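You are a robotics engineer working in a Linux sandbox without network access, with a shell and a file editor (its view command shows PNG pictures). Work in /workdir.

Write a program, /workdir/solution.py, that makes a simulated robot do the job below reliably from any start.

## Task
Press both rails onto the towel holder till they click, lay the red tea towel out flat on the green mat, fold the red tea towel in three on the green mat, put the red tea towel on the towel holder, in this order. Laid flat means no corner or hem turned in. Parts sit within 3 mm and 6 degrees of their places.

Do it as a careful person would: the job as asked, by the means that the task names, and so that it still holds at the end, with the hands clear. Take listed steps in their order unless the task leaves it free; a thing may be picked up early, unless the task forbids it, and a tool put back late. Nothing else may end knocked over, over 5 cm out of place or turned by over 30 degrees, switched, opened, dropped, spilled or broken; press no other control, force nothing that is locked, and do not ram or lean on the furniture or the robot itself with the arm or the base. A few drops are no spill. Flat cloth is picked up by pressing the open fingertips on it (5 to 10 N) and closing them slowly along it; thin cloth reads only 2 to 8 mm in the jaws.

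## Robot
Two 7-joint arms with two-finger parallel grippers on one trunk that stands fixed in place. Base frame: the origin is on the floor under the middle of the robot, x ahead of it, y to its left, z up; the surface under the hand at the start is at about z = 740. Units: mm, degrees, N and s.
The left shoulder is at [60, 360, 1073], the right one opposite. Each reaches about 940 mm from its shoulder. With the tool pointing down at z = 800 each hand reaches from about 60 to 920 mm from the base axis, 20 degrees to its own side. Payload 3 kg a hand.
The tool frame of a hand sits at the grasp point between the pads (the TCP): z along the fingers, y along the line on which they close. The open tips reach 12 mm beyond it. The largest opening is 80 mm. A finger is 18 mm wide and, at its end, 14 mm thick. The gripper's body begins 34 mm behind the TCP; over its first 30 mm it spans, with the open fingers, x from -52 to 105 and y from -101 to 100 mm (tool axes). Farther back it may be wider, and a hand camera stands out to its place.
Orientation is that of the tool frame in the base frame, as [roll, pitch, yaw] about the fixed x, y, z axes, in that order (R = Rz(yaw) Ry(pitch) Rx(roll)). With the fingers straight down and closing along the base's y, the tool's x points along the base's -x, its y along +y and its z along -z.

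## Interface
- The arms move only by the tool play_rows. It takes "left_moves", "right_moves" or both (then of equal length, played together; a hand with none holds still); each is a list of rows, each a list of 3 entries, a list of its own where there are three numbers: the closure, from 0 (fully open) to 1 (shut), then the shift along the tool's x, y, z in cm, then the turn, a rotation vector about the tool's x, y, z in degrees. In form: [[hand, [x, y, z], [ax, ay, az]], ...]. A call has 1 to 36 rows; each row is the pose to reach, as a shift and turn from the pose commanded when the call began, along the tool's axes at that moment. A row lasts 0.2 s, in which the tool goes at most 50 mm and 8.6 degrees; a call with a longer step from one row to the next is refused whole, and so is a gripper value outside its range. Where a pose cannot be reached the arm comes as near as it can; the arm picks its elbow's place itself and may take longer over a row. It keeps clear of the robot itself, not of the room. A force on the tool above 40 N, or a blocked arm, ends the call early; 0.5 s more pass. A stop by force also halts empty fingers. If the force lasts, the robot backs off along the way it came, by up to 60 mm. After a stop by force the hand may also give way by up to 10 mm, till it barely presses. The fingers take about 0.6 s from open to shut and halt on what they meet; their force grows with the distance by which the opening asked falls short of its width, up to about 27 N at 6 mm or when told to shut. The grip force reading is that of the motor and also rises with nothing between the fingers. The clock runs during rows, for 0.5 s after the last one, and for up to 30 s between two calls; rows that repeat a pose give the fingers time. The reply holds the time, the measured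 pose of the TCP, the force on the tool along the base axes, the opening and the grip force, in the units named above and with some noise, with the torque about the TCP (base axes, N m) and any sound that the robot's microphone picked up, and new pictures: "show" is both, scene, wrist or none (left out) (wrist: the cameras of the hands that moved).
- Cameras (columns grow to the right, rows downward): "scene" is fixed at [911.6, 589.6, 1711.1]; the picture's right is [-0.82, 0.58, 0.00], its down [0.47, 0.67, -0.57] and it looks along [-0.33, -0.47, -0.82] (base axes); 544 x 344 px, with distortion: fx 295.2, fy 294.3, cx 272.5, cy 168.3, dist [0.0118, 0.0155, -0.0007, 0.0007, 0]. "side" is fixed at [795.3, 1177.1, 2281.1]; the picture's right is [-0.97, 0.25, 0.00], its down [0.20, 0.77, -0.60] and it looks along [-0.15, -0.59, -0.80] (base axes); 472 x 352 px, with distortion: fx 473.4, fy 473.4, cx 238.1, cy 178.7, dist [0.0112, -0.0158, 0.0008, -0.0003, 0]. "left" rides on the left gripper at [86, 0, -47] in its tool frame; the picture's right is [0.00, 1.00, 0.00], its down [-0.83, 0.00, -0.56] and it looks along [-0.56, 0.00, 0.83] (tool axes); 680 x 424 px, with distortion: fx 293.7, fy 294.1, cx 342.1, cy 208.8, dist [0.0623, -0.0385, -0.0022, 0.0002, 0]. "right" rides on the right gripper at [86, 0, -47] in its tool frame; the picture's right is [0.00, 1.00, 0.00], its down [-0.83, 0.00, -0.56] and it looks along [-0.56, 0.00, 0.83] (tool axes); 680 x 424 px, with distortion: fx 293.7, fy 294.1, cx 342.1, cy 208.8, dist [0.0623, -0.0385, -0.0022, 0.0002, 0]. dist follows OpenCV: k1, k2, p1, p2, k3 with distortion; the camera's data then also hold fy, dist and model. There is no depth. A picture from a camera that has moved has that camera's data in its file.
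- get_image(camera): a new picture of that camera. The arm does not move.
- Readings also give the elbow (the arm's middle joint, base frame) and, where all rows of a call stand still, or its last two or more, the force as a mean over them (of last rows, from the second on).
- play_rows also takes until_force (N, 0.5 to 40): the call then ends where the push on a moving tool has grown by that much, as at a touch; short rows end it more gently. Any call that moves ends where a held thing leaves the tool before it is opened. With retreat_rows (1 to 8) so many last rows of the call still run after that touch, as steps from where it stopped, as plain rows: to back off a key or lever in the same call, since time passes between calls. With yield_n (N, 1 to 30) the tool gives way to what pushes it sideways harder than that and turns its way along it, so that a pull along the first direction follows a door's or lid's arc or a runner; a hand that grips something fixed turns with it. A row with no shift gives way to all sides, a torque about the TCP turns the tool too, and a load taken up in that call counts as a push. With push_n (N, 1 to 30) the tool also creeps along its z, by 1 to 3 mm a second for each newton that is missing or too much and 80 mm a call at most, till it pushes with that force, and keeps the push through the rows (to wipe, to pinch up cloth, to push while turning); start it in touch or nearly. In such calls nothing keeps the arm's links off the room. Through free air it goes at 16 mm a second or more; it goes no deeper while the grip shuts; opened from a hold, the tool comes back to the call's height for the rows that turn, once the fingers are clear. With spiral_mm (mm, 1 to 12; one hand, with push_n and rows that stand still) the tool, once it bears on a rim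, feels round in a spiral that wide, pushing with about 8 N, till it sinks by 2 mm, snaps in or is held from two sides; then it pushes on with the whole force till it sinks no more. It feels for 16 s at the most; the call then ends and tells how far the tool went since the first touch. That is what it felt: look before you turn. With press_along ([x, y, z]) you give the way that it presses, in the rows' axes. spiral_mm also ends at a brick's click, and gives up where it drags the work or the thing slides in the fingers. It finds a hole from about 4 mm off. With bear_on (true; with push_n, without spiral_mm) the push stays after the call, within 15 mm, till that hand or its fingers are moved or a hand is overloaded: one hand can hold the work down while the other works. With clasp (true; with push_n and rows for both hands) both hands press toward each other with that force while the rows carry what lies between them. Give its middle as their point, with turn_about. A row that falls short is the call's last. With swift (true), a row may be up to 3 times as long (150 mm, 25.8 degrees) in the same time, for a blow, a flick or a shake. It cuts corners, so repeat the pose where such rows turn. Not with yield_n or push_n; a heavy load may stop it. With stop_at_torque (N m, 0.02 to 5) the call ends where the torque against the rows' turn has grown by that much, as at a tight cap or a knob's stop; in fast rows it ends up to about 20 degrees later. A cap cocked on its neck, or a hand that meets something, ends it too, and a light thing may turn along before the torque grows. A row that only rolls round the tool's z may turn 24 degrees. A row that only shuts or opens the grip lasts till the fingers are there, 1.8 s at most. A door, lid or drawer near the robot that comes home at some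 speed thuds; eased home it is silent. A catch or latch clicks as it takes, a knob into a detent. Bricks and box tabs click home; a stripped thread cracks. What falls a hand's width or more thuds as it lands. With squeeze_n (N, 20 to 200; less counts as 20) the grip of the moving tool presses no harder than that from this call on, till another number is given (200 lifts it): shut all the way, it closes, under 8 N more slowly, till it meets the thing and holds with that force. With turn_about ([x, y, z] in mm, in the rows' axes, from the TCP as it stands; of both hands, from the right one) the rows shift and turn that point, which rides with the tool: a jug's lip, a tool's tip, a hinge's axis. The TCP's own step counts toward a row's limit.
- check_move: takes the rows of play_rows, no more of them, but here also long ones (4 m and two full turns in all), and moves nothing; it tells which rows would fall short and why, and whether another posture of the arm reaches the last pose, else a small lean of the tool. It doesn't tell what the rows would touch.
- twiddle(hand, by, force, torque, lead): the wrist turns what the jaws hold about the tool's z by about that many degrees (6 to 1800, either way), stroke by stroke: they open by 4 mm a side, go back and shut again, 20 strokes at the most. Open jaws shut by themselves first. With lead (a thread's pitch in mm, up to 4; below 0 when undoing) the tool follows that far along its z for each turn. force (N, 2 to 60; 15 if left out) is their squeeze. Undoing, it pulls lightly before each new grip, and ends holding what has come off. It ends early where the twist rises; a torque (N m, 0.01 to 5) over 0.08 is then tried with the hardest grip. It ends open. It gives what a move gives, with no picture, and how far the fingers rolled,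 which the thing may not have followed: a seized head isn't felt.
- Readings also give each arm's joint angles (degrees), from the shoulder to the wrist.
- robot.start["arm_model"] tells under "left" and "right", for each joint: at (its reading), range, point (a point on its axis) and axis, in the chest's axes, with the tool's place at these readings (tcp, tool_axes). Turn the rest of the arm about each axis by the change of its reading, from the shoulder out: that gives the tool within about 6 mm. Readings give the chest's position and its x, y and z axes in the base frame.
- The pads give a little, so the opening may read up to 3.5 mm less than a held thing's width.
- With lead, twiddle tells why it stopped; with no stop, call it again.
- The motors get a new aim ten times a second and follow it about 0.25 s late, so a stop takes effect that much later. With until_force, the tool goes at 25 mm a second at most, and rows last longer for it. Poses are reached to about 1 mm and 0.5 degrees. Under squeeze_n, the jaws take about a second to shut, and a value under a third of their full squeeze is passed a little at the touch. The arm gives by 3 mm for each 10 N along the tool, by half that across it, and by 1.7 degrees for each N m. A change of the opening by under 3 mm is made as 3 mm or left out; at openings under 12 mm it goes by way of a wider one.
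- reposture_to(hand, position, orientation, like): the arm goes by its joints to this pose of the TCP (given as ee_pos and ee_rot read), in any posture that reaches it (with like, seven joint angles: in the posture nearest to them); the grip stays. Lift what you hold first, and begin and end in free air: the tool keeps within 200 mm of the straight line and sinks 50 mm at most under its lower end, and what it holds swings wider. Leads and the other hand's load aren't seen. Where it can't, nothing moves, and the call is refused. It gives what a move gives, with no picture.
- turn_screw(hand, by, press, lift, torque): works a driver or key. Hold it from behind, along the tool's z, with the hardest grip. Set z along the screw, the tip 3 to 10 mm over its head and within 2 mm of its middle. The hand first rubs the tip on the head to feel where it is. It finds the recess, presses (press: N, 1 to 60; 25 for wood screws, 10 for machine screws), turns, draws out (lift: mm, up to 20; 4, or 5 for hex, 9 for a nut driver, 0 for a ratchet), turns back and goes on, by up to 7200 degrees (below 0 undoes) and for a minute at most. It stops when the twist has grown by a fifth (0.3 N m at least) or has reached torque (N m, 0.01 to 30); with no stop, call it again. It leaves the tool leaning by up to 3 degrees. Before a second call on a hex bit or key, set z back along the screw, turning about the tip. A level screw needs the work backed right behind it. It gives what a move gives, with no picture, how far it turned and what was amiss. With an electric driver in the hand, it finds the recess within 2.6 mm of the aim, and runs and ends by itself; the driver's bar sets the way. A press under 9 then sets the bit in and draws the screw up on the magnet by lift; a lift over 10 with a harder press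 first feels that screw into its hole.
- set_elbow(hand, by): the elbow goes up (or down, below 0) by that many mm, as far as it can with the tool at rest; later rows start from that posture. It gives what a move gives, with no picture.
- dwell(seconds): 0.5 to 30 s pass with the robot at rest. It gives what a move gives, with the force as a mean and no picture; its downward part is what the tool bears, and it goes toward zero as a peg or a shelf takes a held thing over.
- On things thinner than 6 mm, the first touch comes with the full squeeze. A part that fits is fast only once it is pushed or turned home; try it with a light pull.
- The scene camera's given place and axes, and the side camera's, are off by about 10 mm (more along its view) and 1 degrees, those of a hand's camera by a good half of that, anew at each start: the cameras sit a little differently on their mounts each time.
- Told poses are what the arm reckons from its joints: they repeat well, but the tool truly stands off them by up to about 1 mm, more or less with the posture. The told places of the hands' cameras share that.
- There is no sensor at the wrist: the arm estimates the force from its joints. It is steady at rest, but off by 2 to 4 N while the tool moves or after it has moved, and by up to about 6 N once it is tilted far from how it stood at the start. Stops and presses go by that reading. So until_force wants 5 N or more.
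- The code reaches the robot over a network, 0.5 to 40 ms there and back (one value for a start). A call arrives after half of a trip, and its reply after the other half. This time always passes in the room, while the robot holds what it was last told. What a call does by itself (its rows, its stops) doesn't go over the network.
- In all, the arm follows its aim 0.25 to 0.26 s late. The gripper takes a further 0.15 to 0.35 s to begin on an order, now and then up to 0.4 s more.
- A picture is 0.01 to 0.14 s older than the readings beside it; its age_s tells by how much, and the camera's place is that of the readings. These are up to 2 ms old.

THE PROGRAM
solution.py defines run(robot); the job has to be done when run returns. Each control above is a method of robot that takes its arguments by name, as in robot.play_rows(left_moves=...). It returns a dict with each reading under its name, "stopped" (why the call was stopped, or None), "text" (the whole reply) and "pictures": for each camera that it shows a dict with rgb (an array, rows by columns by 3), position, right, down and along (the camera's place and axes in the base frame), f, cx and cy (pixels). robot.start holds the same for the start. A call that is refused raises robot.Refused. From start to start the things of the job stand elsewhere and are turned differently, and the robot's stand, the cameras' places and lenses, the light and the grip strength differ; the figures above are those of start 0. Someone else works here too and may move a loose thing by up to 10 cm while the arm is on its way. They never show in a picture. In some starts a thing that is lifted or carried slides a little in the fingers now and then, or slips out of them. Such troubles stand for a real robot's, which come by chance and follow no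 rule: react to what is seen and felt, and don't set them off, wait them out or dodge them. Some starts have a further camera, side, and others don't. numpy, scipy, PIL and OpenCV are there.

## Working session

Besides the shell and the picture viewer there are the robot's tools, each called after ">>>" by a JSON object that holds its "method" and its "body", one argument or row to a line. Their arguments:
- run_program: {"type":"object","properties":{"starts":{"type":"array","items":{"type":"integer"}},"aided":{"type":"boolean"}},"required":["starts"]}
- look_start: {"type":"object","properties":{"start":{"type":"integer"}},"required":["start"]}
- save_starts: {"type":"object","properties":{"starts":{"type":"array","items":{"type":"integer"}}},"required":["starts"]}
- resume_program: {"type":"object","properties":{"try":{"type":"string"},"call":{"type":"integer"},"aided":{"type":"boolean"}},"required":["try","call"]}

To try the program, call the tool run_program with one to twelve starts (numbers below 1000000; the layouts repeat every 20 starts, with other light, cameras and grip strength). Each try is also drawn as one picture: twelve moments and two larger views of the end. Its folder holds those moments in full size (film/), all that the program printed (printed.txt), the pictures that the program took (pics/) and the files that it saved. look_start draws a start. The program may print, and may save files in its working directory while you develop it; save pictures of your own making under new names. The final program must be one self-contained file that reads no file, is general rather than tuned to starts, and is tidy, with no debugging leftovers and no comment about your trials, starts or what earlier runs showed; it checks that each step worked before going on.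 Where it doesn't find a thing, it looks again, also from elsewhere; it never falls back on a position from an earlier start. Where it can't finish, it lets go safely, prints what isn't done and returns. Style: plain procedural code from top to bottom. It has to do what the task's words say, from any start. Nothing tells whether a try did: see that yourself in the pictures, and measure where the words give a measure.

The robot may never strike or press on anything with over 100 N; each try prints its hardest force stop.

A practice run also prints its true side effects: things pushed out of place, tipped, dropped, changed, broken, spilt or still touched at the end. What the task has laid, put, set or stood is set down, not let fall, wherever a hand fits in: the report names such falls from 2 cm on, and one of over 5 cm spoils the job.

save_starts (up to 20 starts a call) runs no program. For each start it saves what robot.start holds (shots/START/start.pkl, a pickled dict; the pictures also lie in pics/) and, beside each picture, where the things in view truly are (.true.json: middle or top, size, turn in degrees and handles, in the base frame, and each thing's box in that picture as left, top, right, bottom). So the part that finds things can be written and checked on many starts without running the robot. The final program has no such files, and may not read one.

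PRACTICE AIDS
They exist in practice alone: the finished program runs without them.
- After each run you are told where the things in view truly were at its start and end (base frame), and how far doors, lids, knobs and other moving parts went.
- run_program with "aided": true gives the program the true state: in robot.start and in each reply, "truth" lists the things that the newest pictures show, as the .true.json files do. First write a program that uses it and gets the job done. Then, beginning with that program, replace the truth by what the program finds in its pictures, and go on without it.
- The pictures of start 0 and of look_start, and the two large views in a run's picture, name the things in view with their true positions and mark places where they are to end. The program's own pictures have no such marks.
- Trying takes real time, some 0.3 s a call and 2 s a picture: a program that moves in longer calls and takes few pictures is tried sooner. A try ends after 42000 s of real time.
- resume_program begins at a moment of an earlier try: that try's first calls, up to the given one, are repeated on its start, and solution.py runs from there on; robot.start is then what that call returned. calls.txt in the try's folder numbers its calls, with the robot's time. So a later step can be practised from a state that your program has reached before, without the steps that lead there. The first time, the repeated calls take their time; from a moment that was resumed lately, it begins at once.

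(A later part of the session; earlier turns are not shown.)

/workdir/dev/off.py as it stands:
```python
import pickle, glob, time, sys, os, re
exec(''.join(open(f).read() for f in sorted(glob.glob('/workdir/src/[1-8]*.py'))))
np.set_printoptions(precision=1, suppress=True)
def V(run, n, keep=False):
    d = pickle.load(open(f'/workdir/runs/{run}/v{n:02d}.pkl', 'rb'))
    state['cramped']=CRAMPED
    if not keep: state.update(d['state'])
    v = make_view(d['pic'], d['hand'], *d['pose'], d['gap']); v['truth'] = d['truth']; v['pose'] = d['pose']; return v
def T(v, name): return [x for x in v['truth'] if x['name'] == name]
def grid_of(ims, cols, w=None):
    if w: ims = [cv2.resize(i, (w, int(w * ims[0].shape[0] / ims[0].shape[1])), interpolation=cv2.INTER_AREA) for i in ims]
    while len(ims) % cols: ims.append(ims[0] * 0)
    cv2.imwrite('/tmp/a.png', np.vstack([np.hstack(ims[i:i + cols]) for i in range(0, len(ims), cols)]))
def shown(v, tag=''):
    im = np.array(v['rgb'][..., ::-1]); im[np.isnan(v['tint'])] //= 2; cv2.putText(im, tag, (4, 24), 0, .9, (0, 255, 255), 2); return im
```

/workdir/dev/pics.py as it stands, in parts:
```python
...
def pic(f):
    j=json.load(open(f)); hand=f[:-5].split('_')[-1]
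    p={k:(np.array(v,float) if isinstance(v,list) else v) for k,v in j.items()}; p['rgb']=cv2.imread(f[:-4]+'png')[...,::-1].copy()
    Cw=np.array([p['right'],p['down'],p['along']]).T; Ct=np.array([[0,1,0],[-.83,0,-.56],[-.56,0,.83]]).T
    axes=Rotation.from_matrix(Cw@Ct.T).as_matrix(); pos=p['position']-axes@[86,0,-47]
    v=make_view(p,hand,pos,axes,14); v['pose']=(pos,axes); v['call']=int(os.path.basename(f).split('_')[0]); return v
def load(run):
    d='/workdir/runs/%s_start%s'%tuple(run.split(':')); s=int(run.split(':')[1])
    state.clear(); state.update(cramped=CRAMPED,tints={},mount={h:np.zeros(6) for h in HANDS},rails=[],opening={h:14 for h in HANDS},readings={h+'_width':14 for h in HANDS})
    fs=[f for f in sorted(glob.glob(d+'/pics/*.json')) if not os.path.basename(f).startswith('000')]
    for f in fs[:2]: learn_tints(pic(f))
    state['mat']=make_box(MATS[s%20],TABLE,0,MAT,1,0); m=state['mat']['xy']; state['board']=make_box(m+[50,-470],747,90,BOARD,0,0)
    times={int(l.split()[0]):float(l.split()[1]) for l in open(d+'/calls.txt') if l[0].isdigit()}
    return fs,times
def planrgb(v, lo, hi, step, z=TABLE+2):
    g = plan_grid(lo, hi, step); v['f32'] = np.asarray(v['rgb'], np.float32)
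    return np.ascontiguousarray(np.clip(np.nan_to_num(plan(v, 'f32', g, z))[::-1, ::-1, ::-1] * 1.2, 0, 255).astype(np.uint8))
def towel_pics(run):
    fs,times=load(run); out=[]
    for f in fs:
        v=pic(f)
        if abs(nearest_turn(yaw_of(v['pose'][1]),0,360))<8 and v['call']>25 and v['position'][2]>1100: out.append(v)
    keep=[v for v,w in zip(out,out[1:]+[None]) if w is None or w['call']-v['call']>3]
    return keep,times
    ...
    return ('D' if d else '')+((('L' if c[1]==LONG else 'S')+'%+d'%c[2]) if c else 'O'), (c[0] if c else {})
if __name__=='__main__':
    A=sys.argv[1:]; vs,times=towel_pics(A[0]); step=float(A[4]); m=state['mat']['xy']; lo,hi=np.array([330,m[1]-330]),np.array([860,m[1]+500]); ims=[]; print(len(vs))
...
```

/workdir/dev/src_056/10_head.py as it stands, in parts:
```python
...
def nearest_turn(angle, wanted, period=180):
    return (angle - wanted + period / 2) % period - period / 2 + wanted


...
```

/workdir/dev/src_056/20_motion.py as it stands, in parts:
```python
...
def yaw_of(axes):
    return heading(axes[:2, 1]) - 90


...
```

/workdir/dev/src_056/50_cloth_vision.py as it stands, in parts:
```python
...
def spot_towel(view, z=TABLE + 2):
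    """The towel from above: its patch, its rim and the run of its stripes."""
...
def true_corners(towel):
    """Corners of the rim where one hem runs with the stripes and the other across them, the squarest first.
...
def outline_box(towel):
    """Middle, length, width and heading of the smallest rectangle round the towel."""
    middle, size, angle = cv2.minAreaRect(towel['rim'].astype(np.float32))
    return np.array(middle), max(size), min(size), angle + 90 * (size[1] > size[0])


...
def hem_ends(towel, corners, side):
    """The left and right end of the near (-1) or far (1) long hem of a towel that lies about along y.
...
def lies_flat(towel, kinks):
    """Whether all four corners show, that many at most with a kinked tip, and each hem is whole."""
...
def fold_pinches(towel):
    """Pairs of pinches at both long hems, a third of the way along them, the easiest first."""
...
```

View /tmp/a.png

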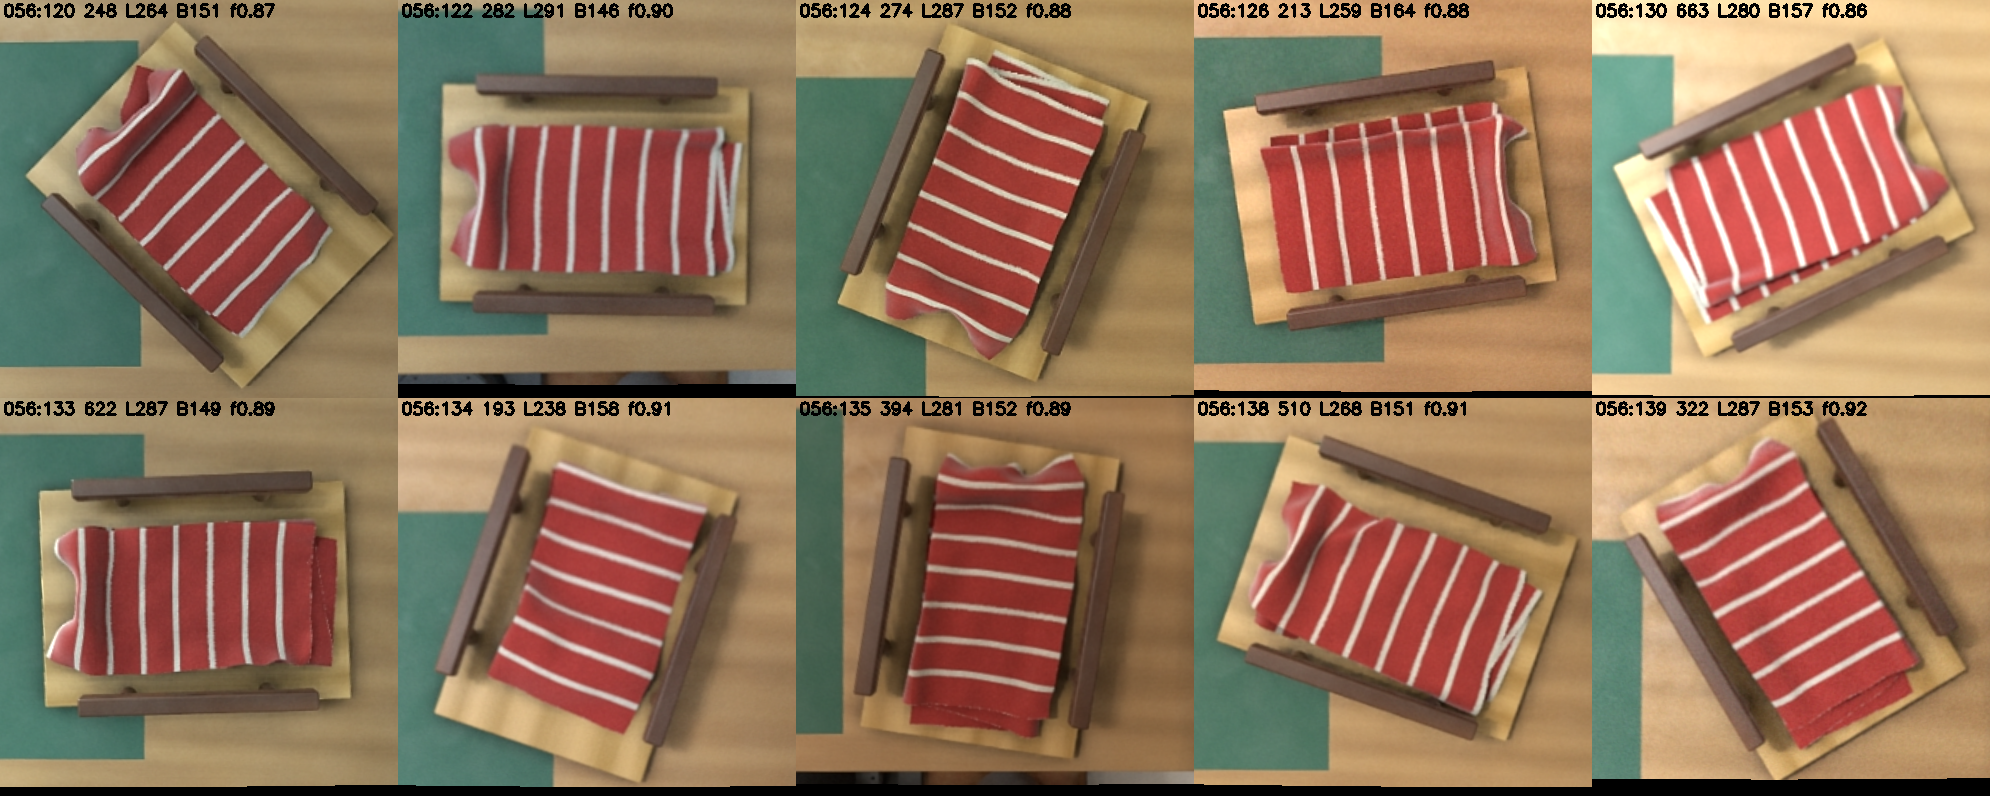

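```bash
cd /workdir; cat > /tmp/fl.py <<'E'
exec(open('/workdir/dev/pics.py').read().split("if __name__")[0])
from multiprocessing import Pool
def one(run):
    vs,times=towel_pics(run); ts=[(v,spot_towel(v)) for v in vs]; ims=[]; out=[]
    for (v,t),(w,u) in zip(ts,ts[1:]):
        if t and u and t['opened']>0.88 and u['opened']<0.5 and w['hand']=='left' and w['call']-v['call']<20:
            cs=true_corners(t); ends=hem_ends(t,cs,-1)+hem_ends(t,cs,1)
            if not lies_flat(t,4): continue
            m=t['xy']; im=planrgb(v,m-[165,250],m+[165,250],1.0)[:328,:498].copy()
            ch=fold_pinches(t); b=outline_box(u)
            cv2.putText(im,'%s %d %.2f %s B%d'%(run,v['call'],t['opened'],[int(e['misfit']) for e in ends],b[2]),(3,14),0,.5,(0,0,0),2); ims.append(im)
            out.append((run,v['call'],m.round().tolist(),[[ (h[0],s[0].round().tolist()) for h,s in c.items()] for c in ch],'->',b[0].round().tolist(),round(b[1]),round(b[2])))
    return ims,out
with Pool(6) as p: R=p.map(one,sys.argv[1:])
for r in R:
    for o in r[1]: print(*o)
grid_of([i for r in R for i in r[0]],4)
E
nproc; time python3 /tmp/fl.py 056:120 056:122 056:124 056:126 056:128 056:129 056:130 056:133 056:134 056:135 056:138 056:139; grep -a -h -B3 "< scoop" runs/04[5]*/log.txt runs/05[0-5]*/log.txt | grep -a -E "push_n|scoop" | sed 's/.*push_n.: 10}//' | cut -c1-100
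```

```text
2
Still running in the background as job /tmp/bash_jobs.1000/661f410aade2 (pid 21307).
```

View /tmp/a.png

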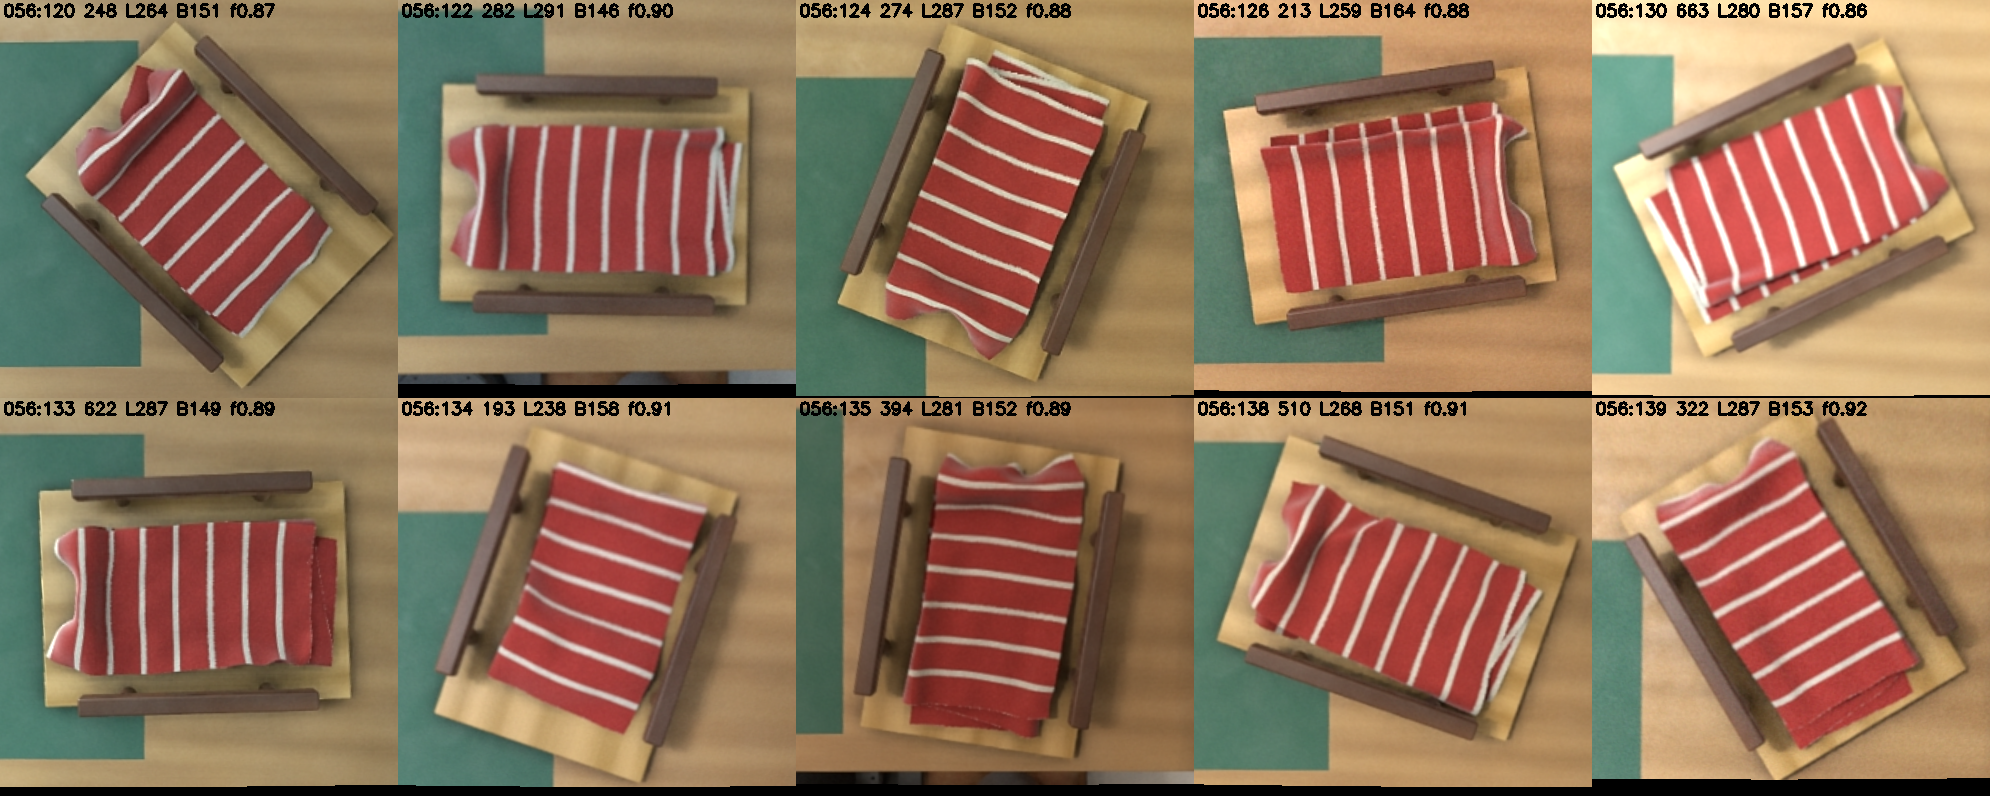

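```bash
J=/tmp/bash_jobs.1000/661f410aade2; cat $J/rc $J/stdout $J/stderr 2>&1 | head -60; ps aux --sort=-%cpu | head -10; free -m
```

```text
cat: /tmp/bash_jobs.1000/661f410aade2/rc: No such file or directory
2
USER       PID %CPU %MEM    VSZ   RSS TTY      STAT START   TIME COMMAND
root         1  0.2  0.3  67532 15004 ?        S<Ll  2026   9:42 /process_api --firecracker-init --addr 0.0.0.0:2024 --max-ws-buffer-size 32768 --block-local-connections --log-vsock-port 5002 --control-vsock-port 5001 --listen-vsock-port 2024 --tcp-readiness-only --auth-required
root        51  0.0  0.0      0     0 ?        S     2026   0:32 [kswapd0]
               total        used        free      shared  buff/cache   available
Mem:            3984        3144         924          13          80         840
Swap:              0           0           0
```

```bash
kill -- -$(cat /tmp/bash_jobs.1000/661f410aade2/pid); sleep 1; cd /workdir; cat > /tmp/fl.py <<'E'
exec(open('/workdir/dev/pics.py').read().split("if __name__")[0])
ims=[]
for run in sys.argv[1:]:
    fs,times=load(run); last=None
    for f in fs:
        if not f.endswith('left.json'): continue
        w=pic(f)
        if not(abs(nearest_turn(yaw_of(w['pose'][1]),0,360))<8 and w['call']>25 and w['position'][2]>1100): continue
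        u=spot_towel(w)
        if last and u and last[1] and last[1]['opened']>0.88 and u['opened']<0.5 and lies_flat(last[1],4):
            v,t=last; cs=true_corners(t); ends=hem_ends(t,cs,-1)+hem_ends(t,cs,1)
            m=t['xy']; im=planrgb(v,m-[165,250],m+[165,250],1.0)[:328,:498].copy()
            ch=fold_pinches(t); b=outline_box(u)
            cv2.putText(im,'%s %d %.2f %s B%d'%(run,v['call'],t['opened'],[int(e['misfit']) for e in ends],b[2]),(3,14),0,.5,(0,0,0),2); ims.append(im)
            print(run,v['call'],m.round().tolist(),[[(h[0],s[0].round().astype(int).tolist()) for h,s in c.items()] for c in ch],'->',b[0].round().tolist(),round(b[1]),round(b[2]),flush=True)
        last=(w,u)
grid_of(ims,4)
E
time timeout 300 python3 /tmp/fl.py 056:120 056:122 056:124 056:126 056:128 056:129 056:130 056:133 056:134 056:135 056:138 056:139; grep -a -h -B3 "< scoop" runs/045*/log.txt runs/05[0-5]*/log.txt | grep -a -E "push_n|scoop" | sed 's/.*push_n.: 10}//' | cut -c1-100
```

```text
056:120 213 [460.0, 4.0] [[('r', [334, 74]), ('l', [586, 76])], [('l', [334, -71]), ('r', [584, -71])], [('r', [334, -71]), ('l', [584, -71])], [('l', [334, 74]), ('r', [586, 76])]] -> [539.0, 85.0] 280 148
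056:122 241 [558.0, -53.0] [[('l', [428, -116]), ('r', [676, -138])], [('r', [445, 30]), ('l', [686, 11])], [('l', [445, 30]), ('r', [686, 11])], [('r', [428, -116]), ('l', [676, -138])]] -> [550.0, 31.0] 276 149
056:124 240 [458.0, -106.0] [[('l', [336, -178]), ('r', [580, -177])], [('l', [334, -34]), ('r', [582, -33])], [('r', [334, -34]), ('l', [582, -33])]] -> [536.0, -19.0] 272 148
056:126 162 [609.0, -92.0] [[('l', [484, -168]), ('r', [736, -168])], [('l', [483, -21]), ('r', [730, -20])], [('r', [483, -21]), ('l', [730, -20])]] -> [581.0, -13.0] 284 165
056:128 610 [607.0, -104.0] [[('l', [474, -33]), ('r', [730, -20])], [('r', [474, -33]), ('l', [730, -20])], [('l', [488, -183]), ('r', [736, -170])]] -> [560.0, -21.0] 296 178
056:130 263 [516.0, -48.0] [[('l', [392, -121]), ('r', [641, -116])], [('r', [390, 23]), ('l', [641, 26])], [('l', [390, 23]), ('r', [641, 26])], [('r', [392, -121]), ('l', [641, -116])]] -> [537.0, 35.0] 275 151
056:130 474 [510.0, -48.0] [[('l', [389, -122]), ('r', [634, -120])], [('r', [384, 23]), ('l', [634, 28])], [('l', [384, 23]), ('r', [634, 28])], [('r', [389, -122]), ('l', [634, -120])]] -> [527.0, 29.0] 277 181
056:130 632 [517.0, -51.0] [[('l', [394, -126]), ('r', [642, -121])], [('r', [390, 23]), ('l', [641, 26])], [('l', [390, 23]), ('r', [641, 26])], [('r', [394, -126]), ('l', [642, -121])]] -> [504.0, 26.0] 274 149
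056:133 233 [507.0, -7.0] [[('l', [377, -83]), ('r', [636, -88])], [('r', [377, 67]), ('l', [634, 61])], [('l', [377, 67]), ('r', [634, 61])], [('r', [377, -83]), ('l', [636, -88])]] -> [528.0, 82.0] 282 151
056:133 583 [514.0, -3.0] [[('l', [384, -77]), ('r', [642, -78])], [('r', [386, 72]), ('l', [644, 72])], [('l', [386, 72]), ('r', [644, 72])], [('r', [384, -77]), ('l', [642, -78])]] -> [544.0, 83.0] 282 153
056:134 151 [609.0, -112.0] [[('l', [486, -188]), ('r', [736, -180])], [('l', [483, -42]), ('r', [732, -34])], [('r', [483, -42]), ('l', [732, -34])]] -> [573.0, -29.0] 277 159
056:135 360 [460.0, -14.0] [[('l', [339, -89]), ('r', [585, -83])], [('r', [334, 58]), ('l', [584, 62])], [('l', [334, 58]), ('r', [584, 62])], [('r', [339, -89]), ('l', [585, -83])]] -> [536.0, 65.0] 274 151
056:138 156 [403.0, -48.0] [[('l', [278, -122]), ('r', [530, -122])], [('r', [277, 28]), ('l', [529, 29])], [('l', [277, 28]), ('r', [529, 29])]] -> [474.0, 31.0] 284 148
056:138 364 [571.0, -54.0] [[('l', [442, -126]), ('r', [692, -133])], [('r', [450, 24]), ('l', [702, 16])], [('l', [450, 24]), ('r', [702, 16])], [('r', [442, -126]), ('l', [692, -133])]] -> [462.0, -45.0] 446 143
056:138 376 [396.0, -49.0] [[('l', [270, -130]), ('r', [526, -121])], [('r', [266, 20]), ('l', [523, 29])], [('l', [266, 20]), ('r', [523, 29])]] -> [460.0, 20.0] 282 183
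056:138 477 [391.0, -53.0] [[('l', [264, -128]), ('r', [520, -121])], [('r', [259, 22]), ('l', [517, 28])], [('l', [259, 22]), ('r', [517, 28])]] -> [439.0, 33.0] 278 153
056:139 288 [591.0, -63.0] [[('l', [474, -148]), ('r', [722, -128])], [('r', [463, 2]), ('l', [703, 18])], [('l', [463, 2]), ('r', [703, 18])], [('r', [474, -148]), ('l', [722, -128])]] -> [520.0, 7.0] 291 161
 454.4 3951       > scoop ([540.0, 128.8] [0.0, 1.0] 0.00)
 r [541.1, 131.0, 754.2] F[0.6, 1.0, 10.2] w4.6 miss 3  []
 464.0 4137       < scoop True w 13.8 4.6
 718.5 6242       > scoop ([540.0, -120.8] [-0.1, -1.0] -4.0)
 r [542.2, -119.7, 755.0] F[-0.4, 1.2, 10.3] w3.0 miss 3  []
 733.1 6357       < scoop True w 13.7 3.0
 739.4 6399       > scoop ([536.8, -116.9] [-0.1, -1.0] -5.2)
 r [539.0, -115.3, 756.4] F[-0.9, -0.7, 10.8] w11.5 miss 2  []
 750.1 6477       < scoop True w 13.7 4.1
 413.9 3082       > scoop ([506.8, 129.7] [0.1, 1.0] -3.7)
 r [508.6, 131.7, 754.7] F[0.9, 2.3, 9.6] w7.1 miss 3  []
 427.9 3285       < scoop True w 13.9 6.1
 412.2 3880       > scoop ([518.3, -65.7] [-0.0, -1.0] -0.70)
 r [520.0, -65.6, 754.5] F[-0.4, -3.1, 8.1] w4.6 miss 3  []
 422.2 3950       < scoop True w 13.9 4.6
 292.2 2607       > scoop ([512.4, 81.0] [0.0, 1.0] 0.00)
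 r [513.7, 81.6, 754.2] F[0.4, 0.5, 10.2] w5.2 miss 3  []
 302.5 2739       < scoop True w 13.9 5.2
 419.6 4241       > scoop ([513.0, -28.7] [0.0, -1.0] 0.84)
 r [514.5, -28.3, 754.4] F[-0.3, -0.2, 9.3] w5.2 miss 3  []
 434.7 4366       < scoop True w 13.3 5.2
 273.0 2460       > scoop ([536.4, -129.1] [0.1, -1.0] 6.2)
 r [537.9, -127.8, 754.3] F[-0.8, -1.3, 9.4] w5.0 miss 3  []
 283.8 2616       < scoop True w 14.0 4.7
 237.7 2202       > scoop ([567.3, 225.5] [-0.1, 1.0] 5.3)
 r [568.9, 226.5, 754.4] F[1.2, -0.2, 9.7] w6.1 miss 3  []
 249.1 2403       < scoop True w 14.2 6.1
 356.3 3489       > scoop ([526.4, 132.2] [0.1, 1.0] -4.6)
 r [527.4, 132.9, 755.0] F[1.0, 1.4, 10.0] w5.3 miss 2  []
 366.9 3592       < scoop True w 13.9 4.7
 476.7 4243       > scoop ([517.1, -120.7] [-0.1, -1.0] -5.7)
 r [518.9, -119.8, 754.8] F[-1.5, -0.9, 10.1] w7.6 miss 3  []
 488.7 4336       < scoop True w 13.7 7.0
 495.8 4382       > scoop ([509.3, -127.7] [-0.1, -1.0] -8.0)
 r [511.2, -127.0, 754.8] F[-1.1, -1.8, 8.6] w7.6 miss 3  []
 505.3 4463       < scoop True w 13.7 6.2
 287.9 2782       > scoop ([519.1, 186.7] [0.0, 1.0] -1.89)
 r [520.1, 186.9, 754.6] F[0.0, -0.5, 9.4] w6.6 miss 3  []
 298.6 2948       < scoop True w 14.6 6.2
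 516.9 3395       > scoop ([587.1, 11.5] [0.0, -1.0] 0.07)
 r [588.6, 12.2, 754.5] F[2.2, -3.1, 10.2] w6.5 miss 3  []
 526.4 3498       < scoop True w 14.1 4.9
 387.7 2483       > scoop ([556.4, 28.1] [0.0, -1.0] 0.42)
 r [558.3, 28.7, 755.2] F[-1.0, -5.8, 11.3] w7.8 miss 3  []
 397.5 2569       < scoop True w 13.5 6.5
 338.0 2517       > scoop ([516.8, -125.8] [-0.0, -1.0] -1.44)
 r [518.4, -124.4, 754.1] F[-3.2, 0.2, 14.2] w7.3 miss 3  []
 347.4 2594       < scoop True w 13.9 7.2
 353.9 2662       > scoop ([519.4, -136.7] [-0.0, -1.0] -1.32)
 r [520.9, -135.9, 754.6] F[1.4, -0.8, 9.5] w7.0 miss 4  []
 364.3 2814       < scoop True w 13.9 6.9
 395.7 2667       > scoop ([535.3, 140.5] [0.0, 1.0] -0.98)
 r [536.5, 142.0, 755.0] F[0.1, 2.6, 10.0] w4.8 miss 2  []
 406.4 2822       < scoop True w 13.9 4.4
 303.1 2114       > scoop ([527.6, 225.3] [-0.0, 1.0] 2.9)
 r [529.0, 226.7, 754.9] F[-0.1, 3.1, 10.0] w4.8 miss 3  []
 313.9 2187       < scoop True w 14.1 4.6
 343.1 2389       > scoop ([528.7, 80.8] [0.0, 1.0] -2.5)
 r [530.9, 82.5, 754.7] F[1.4, -0.1, 10.2] w6.9 miss 3  []
 357.5 2548       < scoop True w 14.0 4.7
 487.5 3807       > scoop ([541.5, 243.1] [-0.1, 1.0] 3.0)
 r [542.6, 244.5, 754.2] F[2.2, 2.0, 9.7] w4.0 miss 3  []
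 498.0 3884       < scoop True w 14.4 4.0
 362.3 2344       > scoop ([532.2, -121.4] [0.1, -1.0] 2.9)
 r [534.4, -121.1, 754.7] F[-0.2, -1.2, 9.9] w6.0 miss 3  []
 377.4 2539       < scoop True w 14.4 5.4
 265.1 1689       > scoop ([529.7, 85.4] [0.0, 1.0] -1.42)
 r [531.1, 86.5, 753.9] F[0.4, 1.2, 9.9] w4.8 miss 4  []
 280.1 1823       < scoop True w 14.4 4.8
 419.1 3049       > scoop ([489.2, 124.5] [-0.0, 1.0] 0.68)
 r [490.6, 126.1, 755.0] F[-0.5, -1.6, 2.2] w18.8 miss 3 stopped in row 9 (right hand): the held thi
 428.1 3117       < scoop True w 13.6 4.0
real	0m34.333s
user	1m1.168s
sys	0m4.977s
```

View /tmp/a.png

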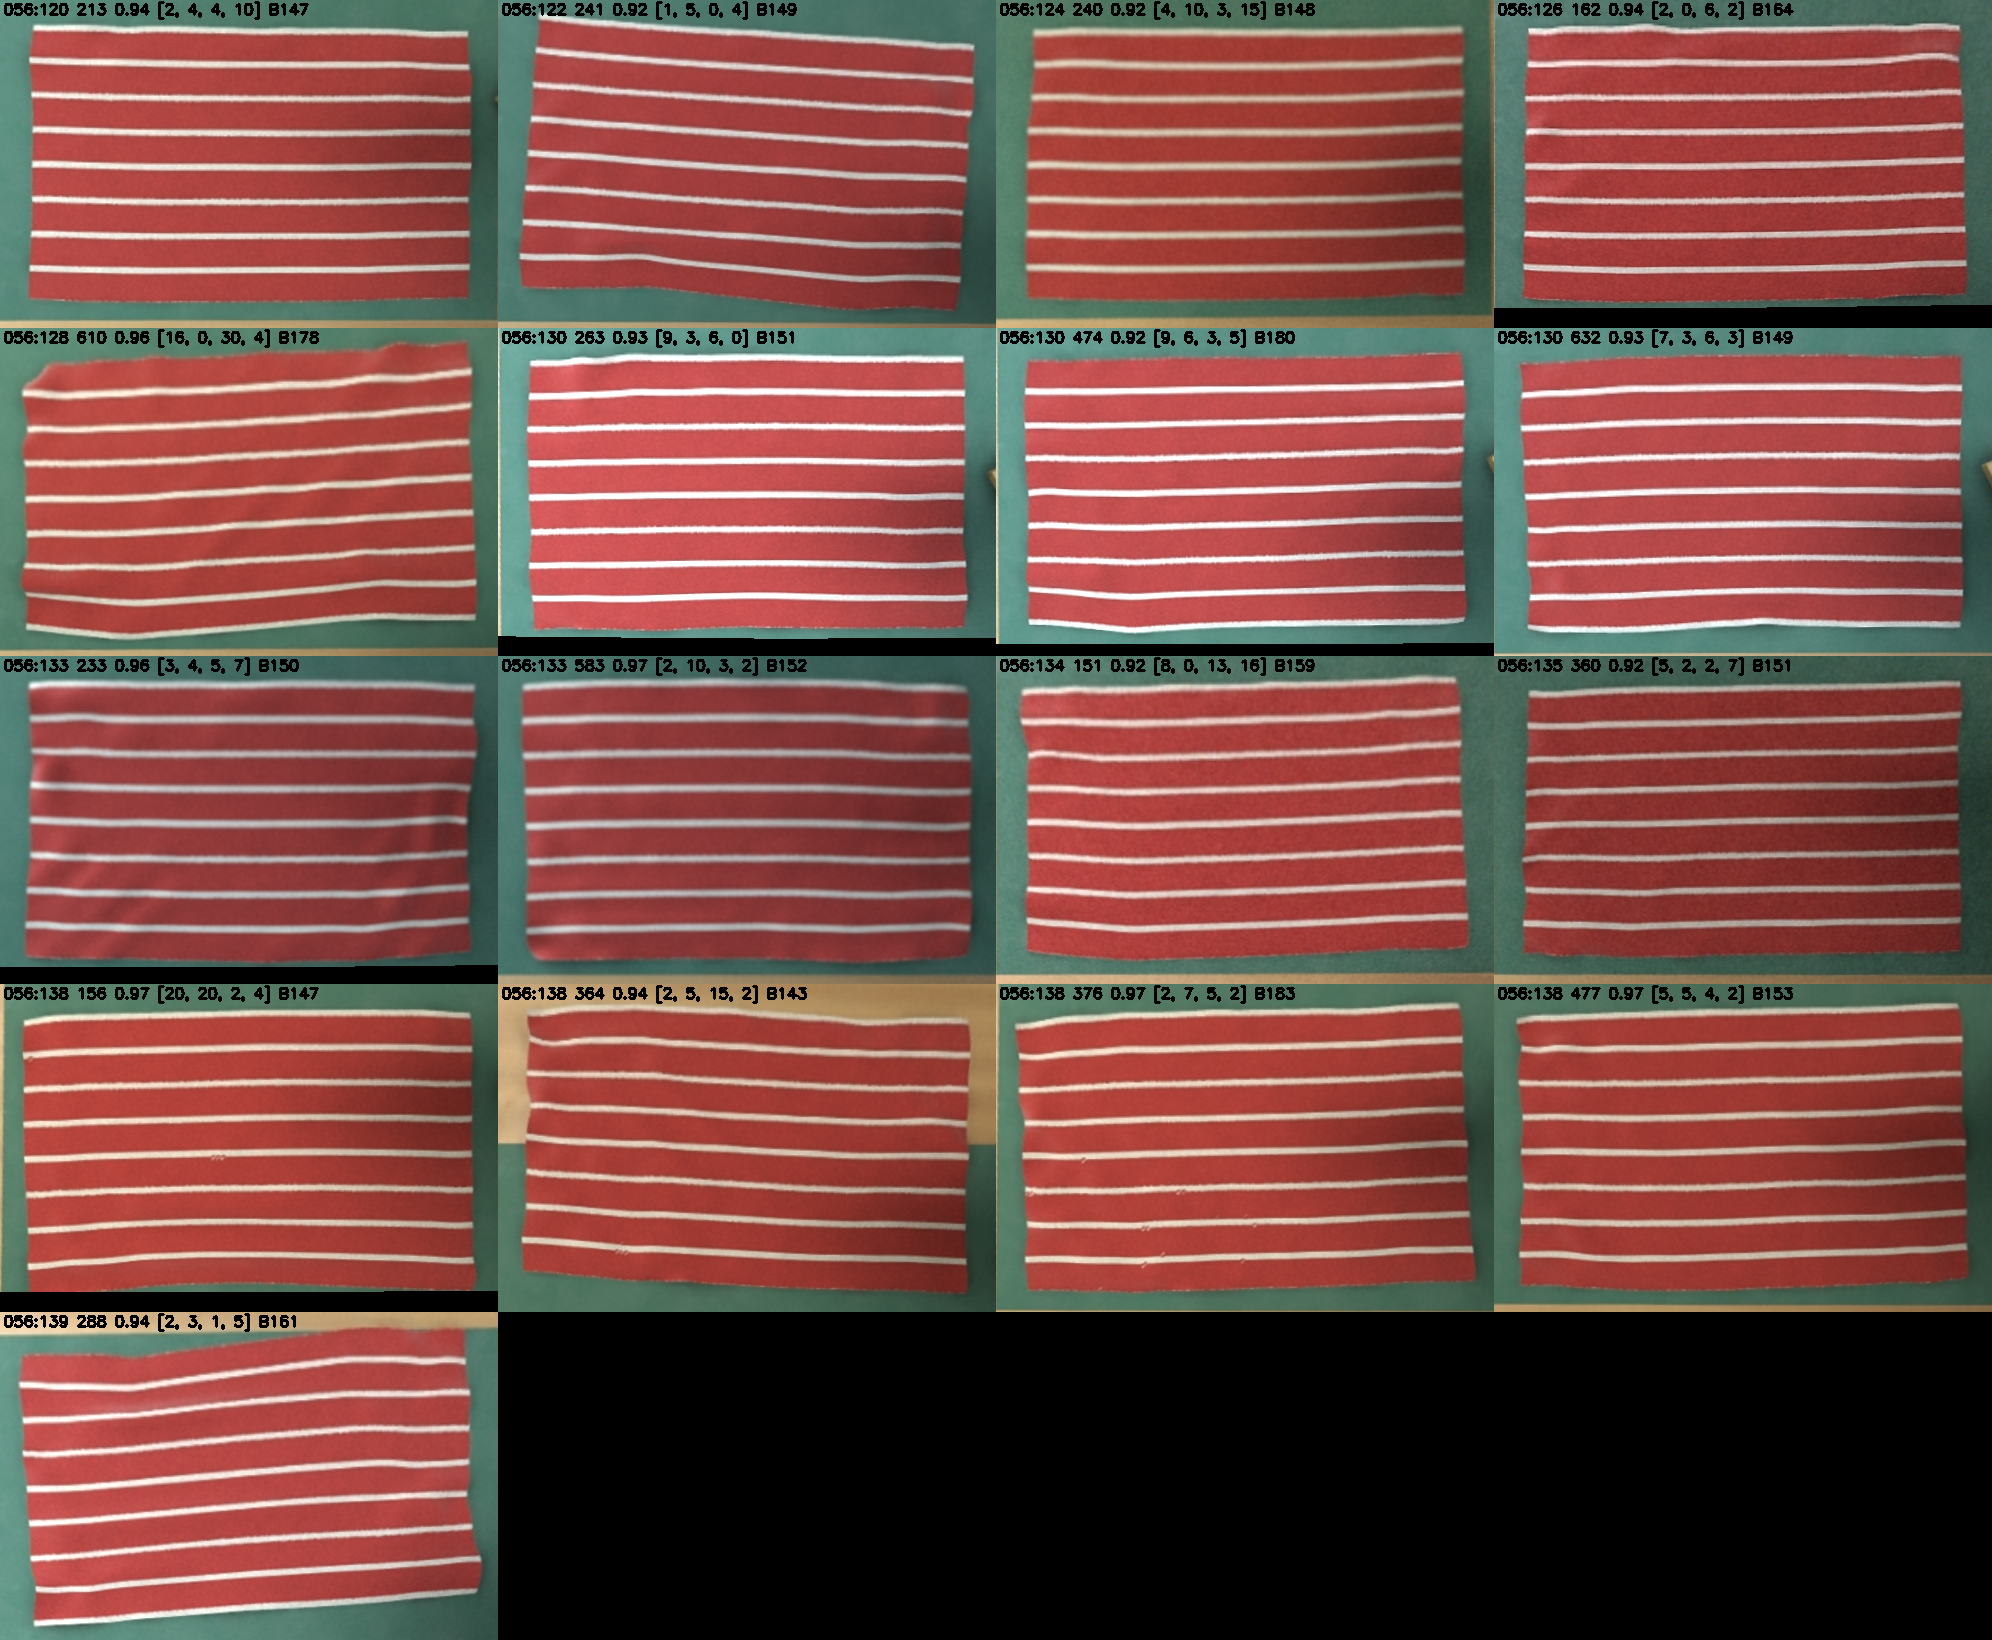

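```bash
cd /workdir; for d in runs/02[5-9]* runs/03* runs/04[0-46-9]* runs/053*; do echo "== $(basename $d): $(grep -a -h -E 'grip = |def scoop|axes = down\(yaw, 0' $d/solution.py | tr -s ' ' | tr '\n' ';' | cut -c1-260)"; grep -a -E "push_n.: 1[0-9]" $d/log.txt 2>/dev/null | sed 's/.*push_n//' | cut -c1-75 | tail -4; done 2>/dev/null | head -120
```

```text
== 025_start14:  grip = middle + [0, 95, 0]; grip = middle + (shared / 2 - 42) * way(lead);
== 026_start14:  grip = middle + [0, 95, 0]; grip = middle + (shared / 2 - 42) * way(lead); grip = middle + (length / 2 - IN) * way(lead);
== 027_start14:  grip = middle + [0, 95, 0]; grip = middle + (shared / 2 - 42) * way(lead);
': 12} r [695.7, -398.7, 768.7] F[0.7, -1.1, 1.4] w69.8 miss 125 stopped in
': 16} r [683.5, -419.6, 768.2] F[1.2, -1.3, 1.3] w70.0 miss 101 stopped in
': 12} r [666.2, -463.2, 768.0] F[1.6, -1.6, 1.2] w70.2 miss 72 stopped in 
': 16} r [659.5, -474.2, 768.2] F[1.7, -1.3, 1.3] w69.8 miss 85 stopped in 
== 028_start14:  grip = middle + [0, 95, 0]; grip = middle + (shared / 2 - 42) * way(lead); grip = middle + (length / 2 - IN) * way(lead);
== 029_start14:  grip = middle + [0, 95, 0]; grip = middle + (shared / 2 - 42) * way(lead); grip = middle + (length / 2 - IN) * way(lead);
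== 030_start14:  grip = middle + [0, 95, 0]; grip = middle + (shared / 2 - 42) * way(lead); grip = middle + (length / 2 - 50) * way(lead) + [SHIFT, 0];
== 031_start14:  grip = middle + [0, 95, 0]; grip = middle + (shared / 2 - 42) * way(lead);
': 12} r [598.0, 95.2, 756.3] F[0.4, -0.7, 10.8] w13.0 miss 2  []
': 12} r [593.0, -131.5, 756.2] F[0.4, -1.6, 12.0] w6.2 miss 3  []
== 032_start14:  grip = middle + [0, 95, 0]; grip = middle + (shared / 2 - 42) * way(lead);
== 033_start14:  grip = middle + [0, 95, 0]; grip = middle + (shared / 2 - 42) * way(lead); grip = edge + 36 * back; grip = pose('right')[0][:2]; grip = grip - 30 * back;
': 10} r [599.0, 87.2, 754.8] F[0.6, -0.7, 10.7] w7.5 miss 3  []
': 10} r [594.4, -122.1, 754.8] F[1.9, -1.7, 9.1] w4.0 miss 3  []
== 034_start14:  grip = middle + [0, 95, 0]; grip = middle + ((strip @ way(lead)).max() - 36) * way(lead);def scoop(robot, grip, outward, yaw):; axes = down(yaw, 0, -2.5 * np.sign(outward @ way(yaw + 90)));
': 10} r [598.8, 84.8, 754.7] F[1.6, -0.1, 9.2] w4.8 miss 3  []
': 10} r [566.9, -377.1, 769.8] F[0.6, -1.4, 2.6] w29.2 miss 4 stopped in r
== 035_start14:  grip = middle + [0, 95, 0]; grip = middle + ((strip @ way(lead)).max() - 36) * way(lead);def scoop(robot, grip, outward, yaw):; axes = down(yaw, 0, -2.5 * np.sign(outward @ way(yaw + 90)));
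== 036_start14:  grip = middle + [0, 95, 0]; grip = middle + ((strip @ way(lead)).max() - 36) * way(lead);def scoop(robot, grip, outward, yaw):; axes = down(yaw, 0, -2.5 * np.sign(outward @ way(yaw + 90)));
== 037_start14:  grip = middle + [0, 95, 0]; grip = middle + ((strip @ way(lead)).max() - 36) * way(lead);def scoop(robot, grip, outward, yaw):; axes = down(yaw, 0, -2.5 * np.sign(outward @ way(yaw + 90)));
== 038_start14:  grip = middle + [0, 95, 0]; grip = middle + ((strip @ way(lead)).max() - 36) * way(lead);def scoop(robot, grip, outward, yaw):; axes = down(yaw, 0, -2.5 * np.sign(outward @ way(yaw + 90)));
': 10} r [598.0, 84.9, 754.6] F[1.5, 0.9, 10.5] w4.8 miss 3  []
== 039_start14:  grip = middle + [0, 95, 0]; grip = middle + ((strip @ way(lead)).max() - 36) * way(lead);def scoop(robot, grip, outward, yaw):; axes = down(yaw, 0, -2.5 * np.sign(outward @ way(yaw + 90)));
== 040_start14:  grip = middle + [0, 95, 0]; grip = middle + ((strip @ way(lead)).max() - 36) * way(lead);def scoop(robot, grip, outward, yaw):; axes = down(yaw, 0, -2.5 * np.sign(outward @ way(yaw + 90)));
== 041_start14:  grip = middle + [0, 95, 0]; grip = middle + ((strip @ way(lead)).max() - 36) * way(lead);def scoop(robot, grip, outward, yaw):; axes = down(yaw, 0, -2.5 * np.sign(outward @ way(yaw + 90)));
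== 042_start14:  grip = middle + [0, 95, 0]; grip = middle + ((strip @ way(lead)).max() - 36) * way(lead);def scoop(robot, grip, outward, yaw):; axes = down(yaw, 0, -2.5 * np.sign(outward @ way(yaw + 90)));
== 043_start14:  grip = middle + [0, 95, 0]; grip = middle + ((strip @ way(lead)).max() - 36) * way(lead);def scoop(robot, grip, outward, yaw):; axes = down(yaw, 0, -2.5 * np.sign(outward @ way(yaw + 90)));
== 044_start14:  grip = middle + [0, 95, 0]; grip = middle + ((strip @ way(lead)).max() - 36) * way(lead);def scoop(robot, grip, outward, yaw):; axes = down(yaw, 0, -2.5 * np.sign(outward @ way(yaw + 90)));
== 046_start14:  grip = middle + [0, 95, 0]; grip = middle + ((strip @ way(lead)).max() - 36) * way(lead);def scoop(robot, grip, outward, yaw):; axes = down(yaw, 0, -2.5 * np.sign(outward @ way(yaw + 90)));
== 047_start14:  grip = middle + [0, 95, 0]; grip = middle + ((strip @ way(lead)).max() - 36) * way(lead);def scoop(robot, grip, outward, yaw):; axes = down(yaw, 0, -2.5 * np.sign(outward @ way(yaw + 90)));
== 048_start14:  grip = middle + [0, 95, 0]; grip = middle + ((strip @ way(lead)).max() - 36) * way(lead);def scoop(robot, grip, outward, yaw):; axes = down(yaw, 0, -2.5 * np.sign(outward @ way(yaw + 90)));
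== 049_start14:  grip = middle + [0, 95, 0]; grip = middle + ((strip @ way(lead)).max() - 36) * way(lead);def scoop(robot, grip, outward, yaw):; axes = down(yaw, 0, -2.5 * np.sign(outward @ way(yaw + 90)));
== 053_start14:  grip = middle + [0, 95, 0]; grip = middle + ((strip @ way(lead)).max() - 36) * way(lead);def scoop(robot, grip, outward, yaw):; axes = down(yaw, 0, -2.5 * np.sign(outward @ way(yaw + 90)));
```

```bash
cd /workdir; grep -n "mount" src/*.py; sed -n '/^def make_view/,/^def levels/p' src/30_vision.py | head -90; sed -n '/^def survey/,/^def /p' src/*.py | head -60
```

```text
src/10_head.py:19:SEATED = BAR_HEIGHT - 6             # the tool's height when it holds a mounted rail
src/30_vision.py:4:    """Place and axes of a hand camera, with the error of its mount taken out."""
src/30_vision.py:5:    error = state['mount'][view['hand']] if correction is None else correction
src/30_vision.py:144:    """Moves the boxes, and the camera's mount if asked, till their outlines meet the edges in the views."""
src/30_vision.py:148:        mount = state['mount'][hand]
src/30_vision.py:157:            shown = project(view, box_points(box, local), mount + x[:6] * calibrate)
src/30_vision.py:161:            priors = [(mount + x[:6]) * calibrate / [5, 5, 5, 0.6, 0.6, 0.6], x * 0.01]
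src/30_vision.py:170:        state['mount'][hand] = mount + x[:6] * calibrate
src/40_rails.py:131:def mount_rail(robot, rail, side):
src/40_rails.py:233:        mounted = np.sign(outward @ way(board['yaw'] + 90)) in [seat_of(rail) for rail in state['rails']]
src/40_rails.py:235:        if go_alone(robot, 'right', (at(start, 835), axes, 12 if mounted else 5)):
src/40_rails.py:275:def mount_rails(robot):
src/40_rails.py:305:            if mount_rail(robot, rail, side):
src/40_rails.py:313:        if state['popped'] and not mount_rails(robot):
src/90_run.py:24:    if not mount_rails(robot):
src/90_run.py:55:                 cramped=CRAMPED, rails=[], tints={}, mount={hand: np.zeros(6) for hand in HANDS})
def make_view(picture, hand, position, axes, width):
    """Adds `tint`, a green-against-magenta index that shade leaves alone, blank where the fingers show."""
    view = dict(picture, hand=hand)
    view.setdefault('fy', view['f'])
    view.setdefault('dist', np.zeros(5))
    logs = np.log(cv2.GaussianBlur(np.asarray(view['rgb'], np.float32), (0, 0), 0.7) + 4)
    hidden = np.zeros(logs.shape[:2], np.uint8)
    for side in (1, -1):
        finger = np.array([[x, side * (width / 2 + y), z] for x in (-10, 10) for y, z in
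                           ((-1, 12), (15, 12), (-1, -36), (30, -36))])
        hull = cv2.convexHull(project(view, position + finger @ axes.T).astype(np.int32))
        cv2.fillConvexPoly(hidden, hull, 1)
    logs[cv2.dilate(hidden, np.ones((25, 25))) > 0] = np.nan
    view['logs'] = logs
    view['tint'] = 2 * logs[..., 1] - logs[..., 0] - logs[..., 2]
    return view


def plan_grid(low, high, step):
    xs, ys = np.arange(low[0], high[0], step), np.arange(low[1], high[1], step)
    return np.stack(np.meshgrid(xs, ys, indexing='ij'), -1)


def plan(view, layer, grid, z):
    """A layer of the picture as seen from straight above, true for what lies at height z."""
    points = np.concatenate([grid, np.full(grid.shape[:2] + (1,), z)], -1)
    return sample(view[layer], project(view, points).reshape(grid.shape))


def smooth(image):
    return cv2.GaussianBlur(image, (3, 3), 0)


def disc(size):
    return cv2.getStructuringElement(cv2.MORPH_ELLIPSE, (size, size))


def blobs(mask, least):
    """Masks of the connected patches of at least that many cells, the largest first."""
    count, labels, stats, _ = cv2.connectedComponentsWithStats(mask.astype(np.uint8))
    order = sorted(range(1, count), key=lambda k: -stats[k, 4])
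    return [labels == k for k in order if stats[k, 4] >= least]


def learn_tints(view):
    """Notes the tints of table and mat, which set the scale for this camera."""
    tint = plan(view, 'tint', plan_grid((330, -500), (780, 500), 5), TABLE)
    tint = tint[np.isfinite(tint)]
    green = np.median(tint[tint > np.percentile(tint, 95) - 0.15])
    wood = tint[np.abs(tint - (green - 0.37)) < 0.08]
    if len(wood) < 0.1 * len(tint):
        return False
    state['tints'][view['hand']] = np.median(wood), green
    return True


def levels(view, grid, z):
def survey(robot):
    """Finds mat and holder, and learns from their edges how each hand's camera sits."""
    for x, spread_y in ((520, 280), (430, 200), (620, 330)):
        go(robot, left=viewpoint('left', (x, spread_y), 0, 480), right=viewpoint('right', (x, -spread_y), 0, 480))
        views = {hand: [photo(robot, hand)] for hand in HANDS}
        if all([learn_tints(views[hand][0]) for hand in HANDS]):
            mat, board = spot_mat([views[hand][0] for hand in HANDS]), spot_board(views['right'][0])
            if mat and board:
                break
    else:
        return False
    beside = mat['xy'] + [0, 190]
    for turn, height, left_yaw in ((0, 400, -85), (90, 330, 35)):
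        go(robot, left=viewpoint('left', beside, left_yaw, 320),
           right=viewpoint('right', board['xy'], nearest_turn(board['yaw'] + turn, FROM_INSIDE), height))
        for hand in HANDS:
            views[hand].append(photo(robot, hand))
    latest = spot_board(views['right'][-1])
    unmoved = latest and np.linalg.norm(latest['xy'] - board['xy']) < 22
    fit_boxes(views['right'], [mat, latest] if unmoved else [mat], (16, 8, 4), calibrate=True)
    fit_boxes(views['left'], [dict(mat)], (16, 8, 4), calibrate=True)
    state['mat'], state['board'], state['rails'] = mat, latest or board, []
    return True


def board_under(rails):
```

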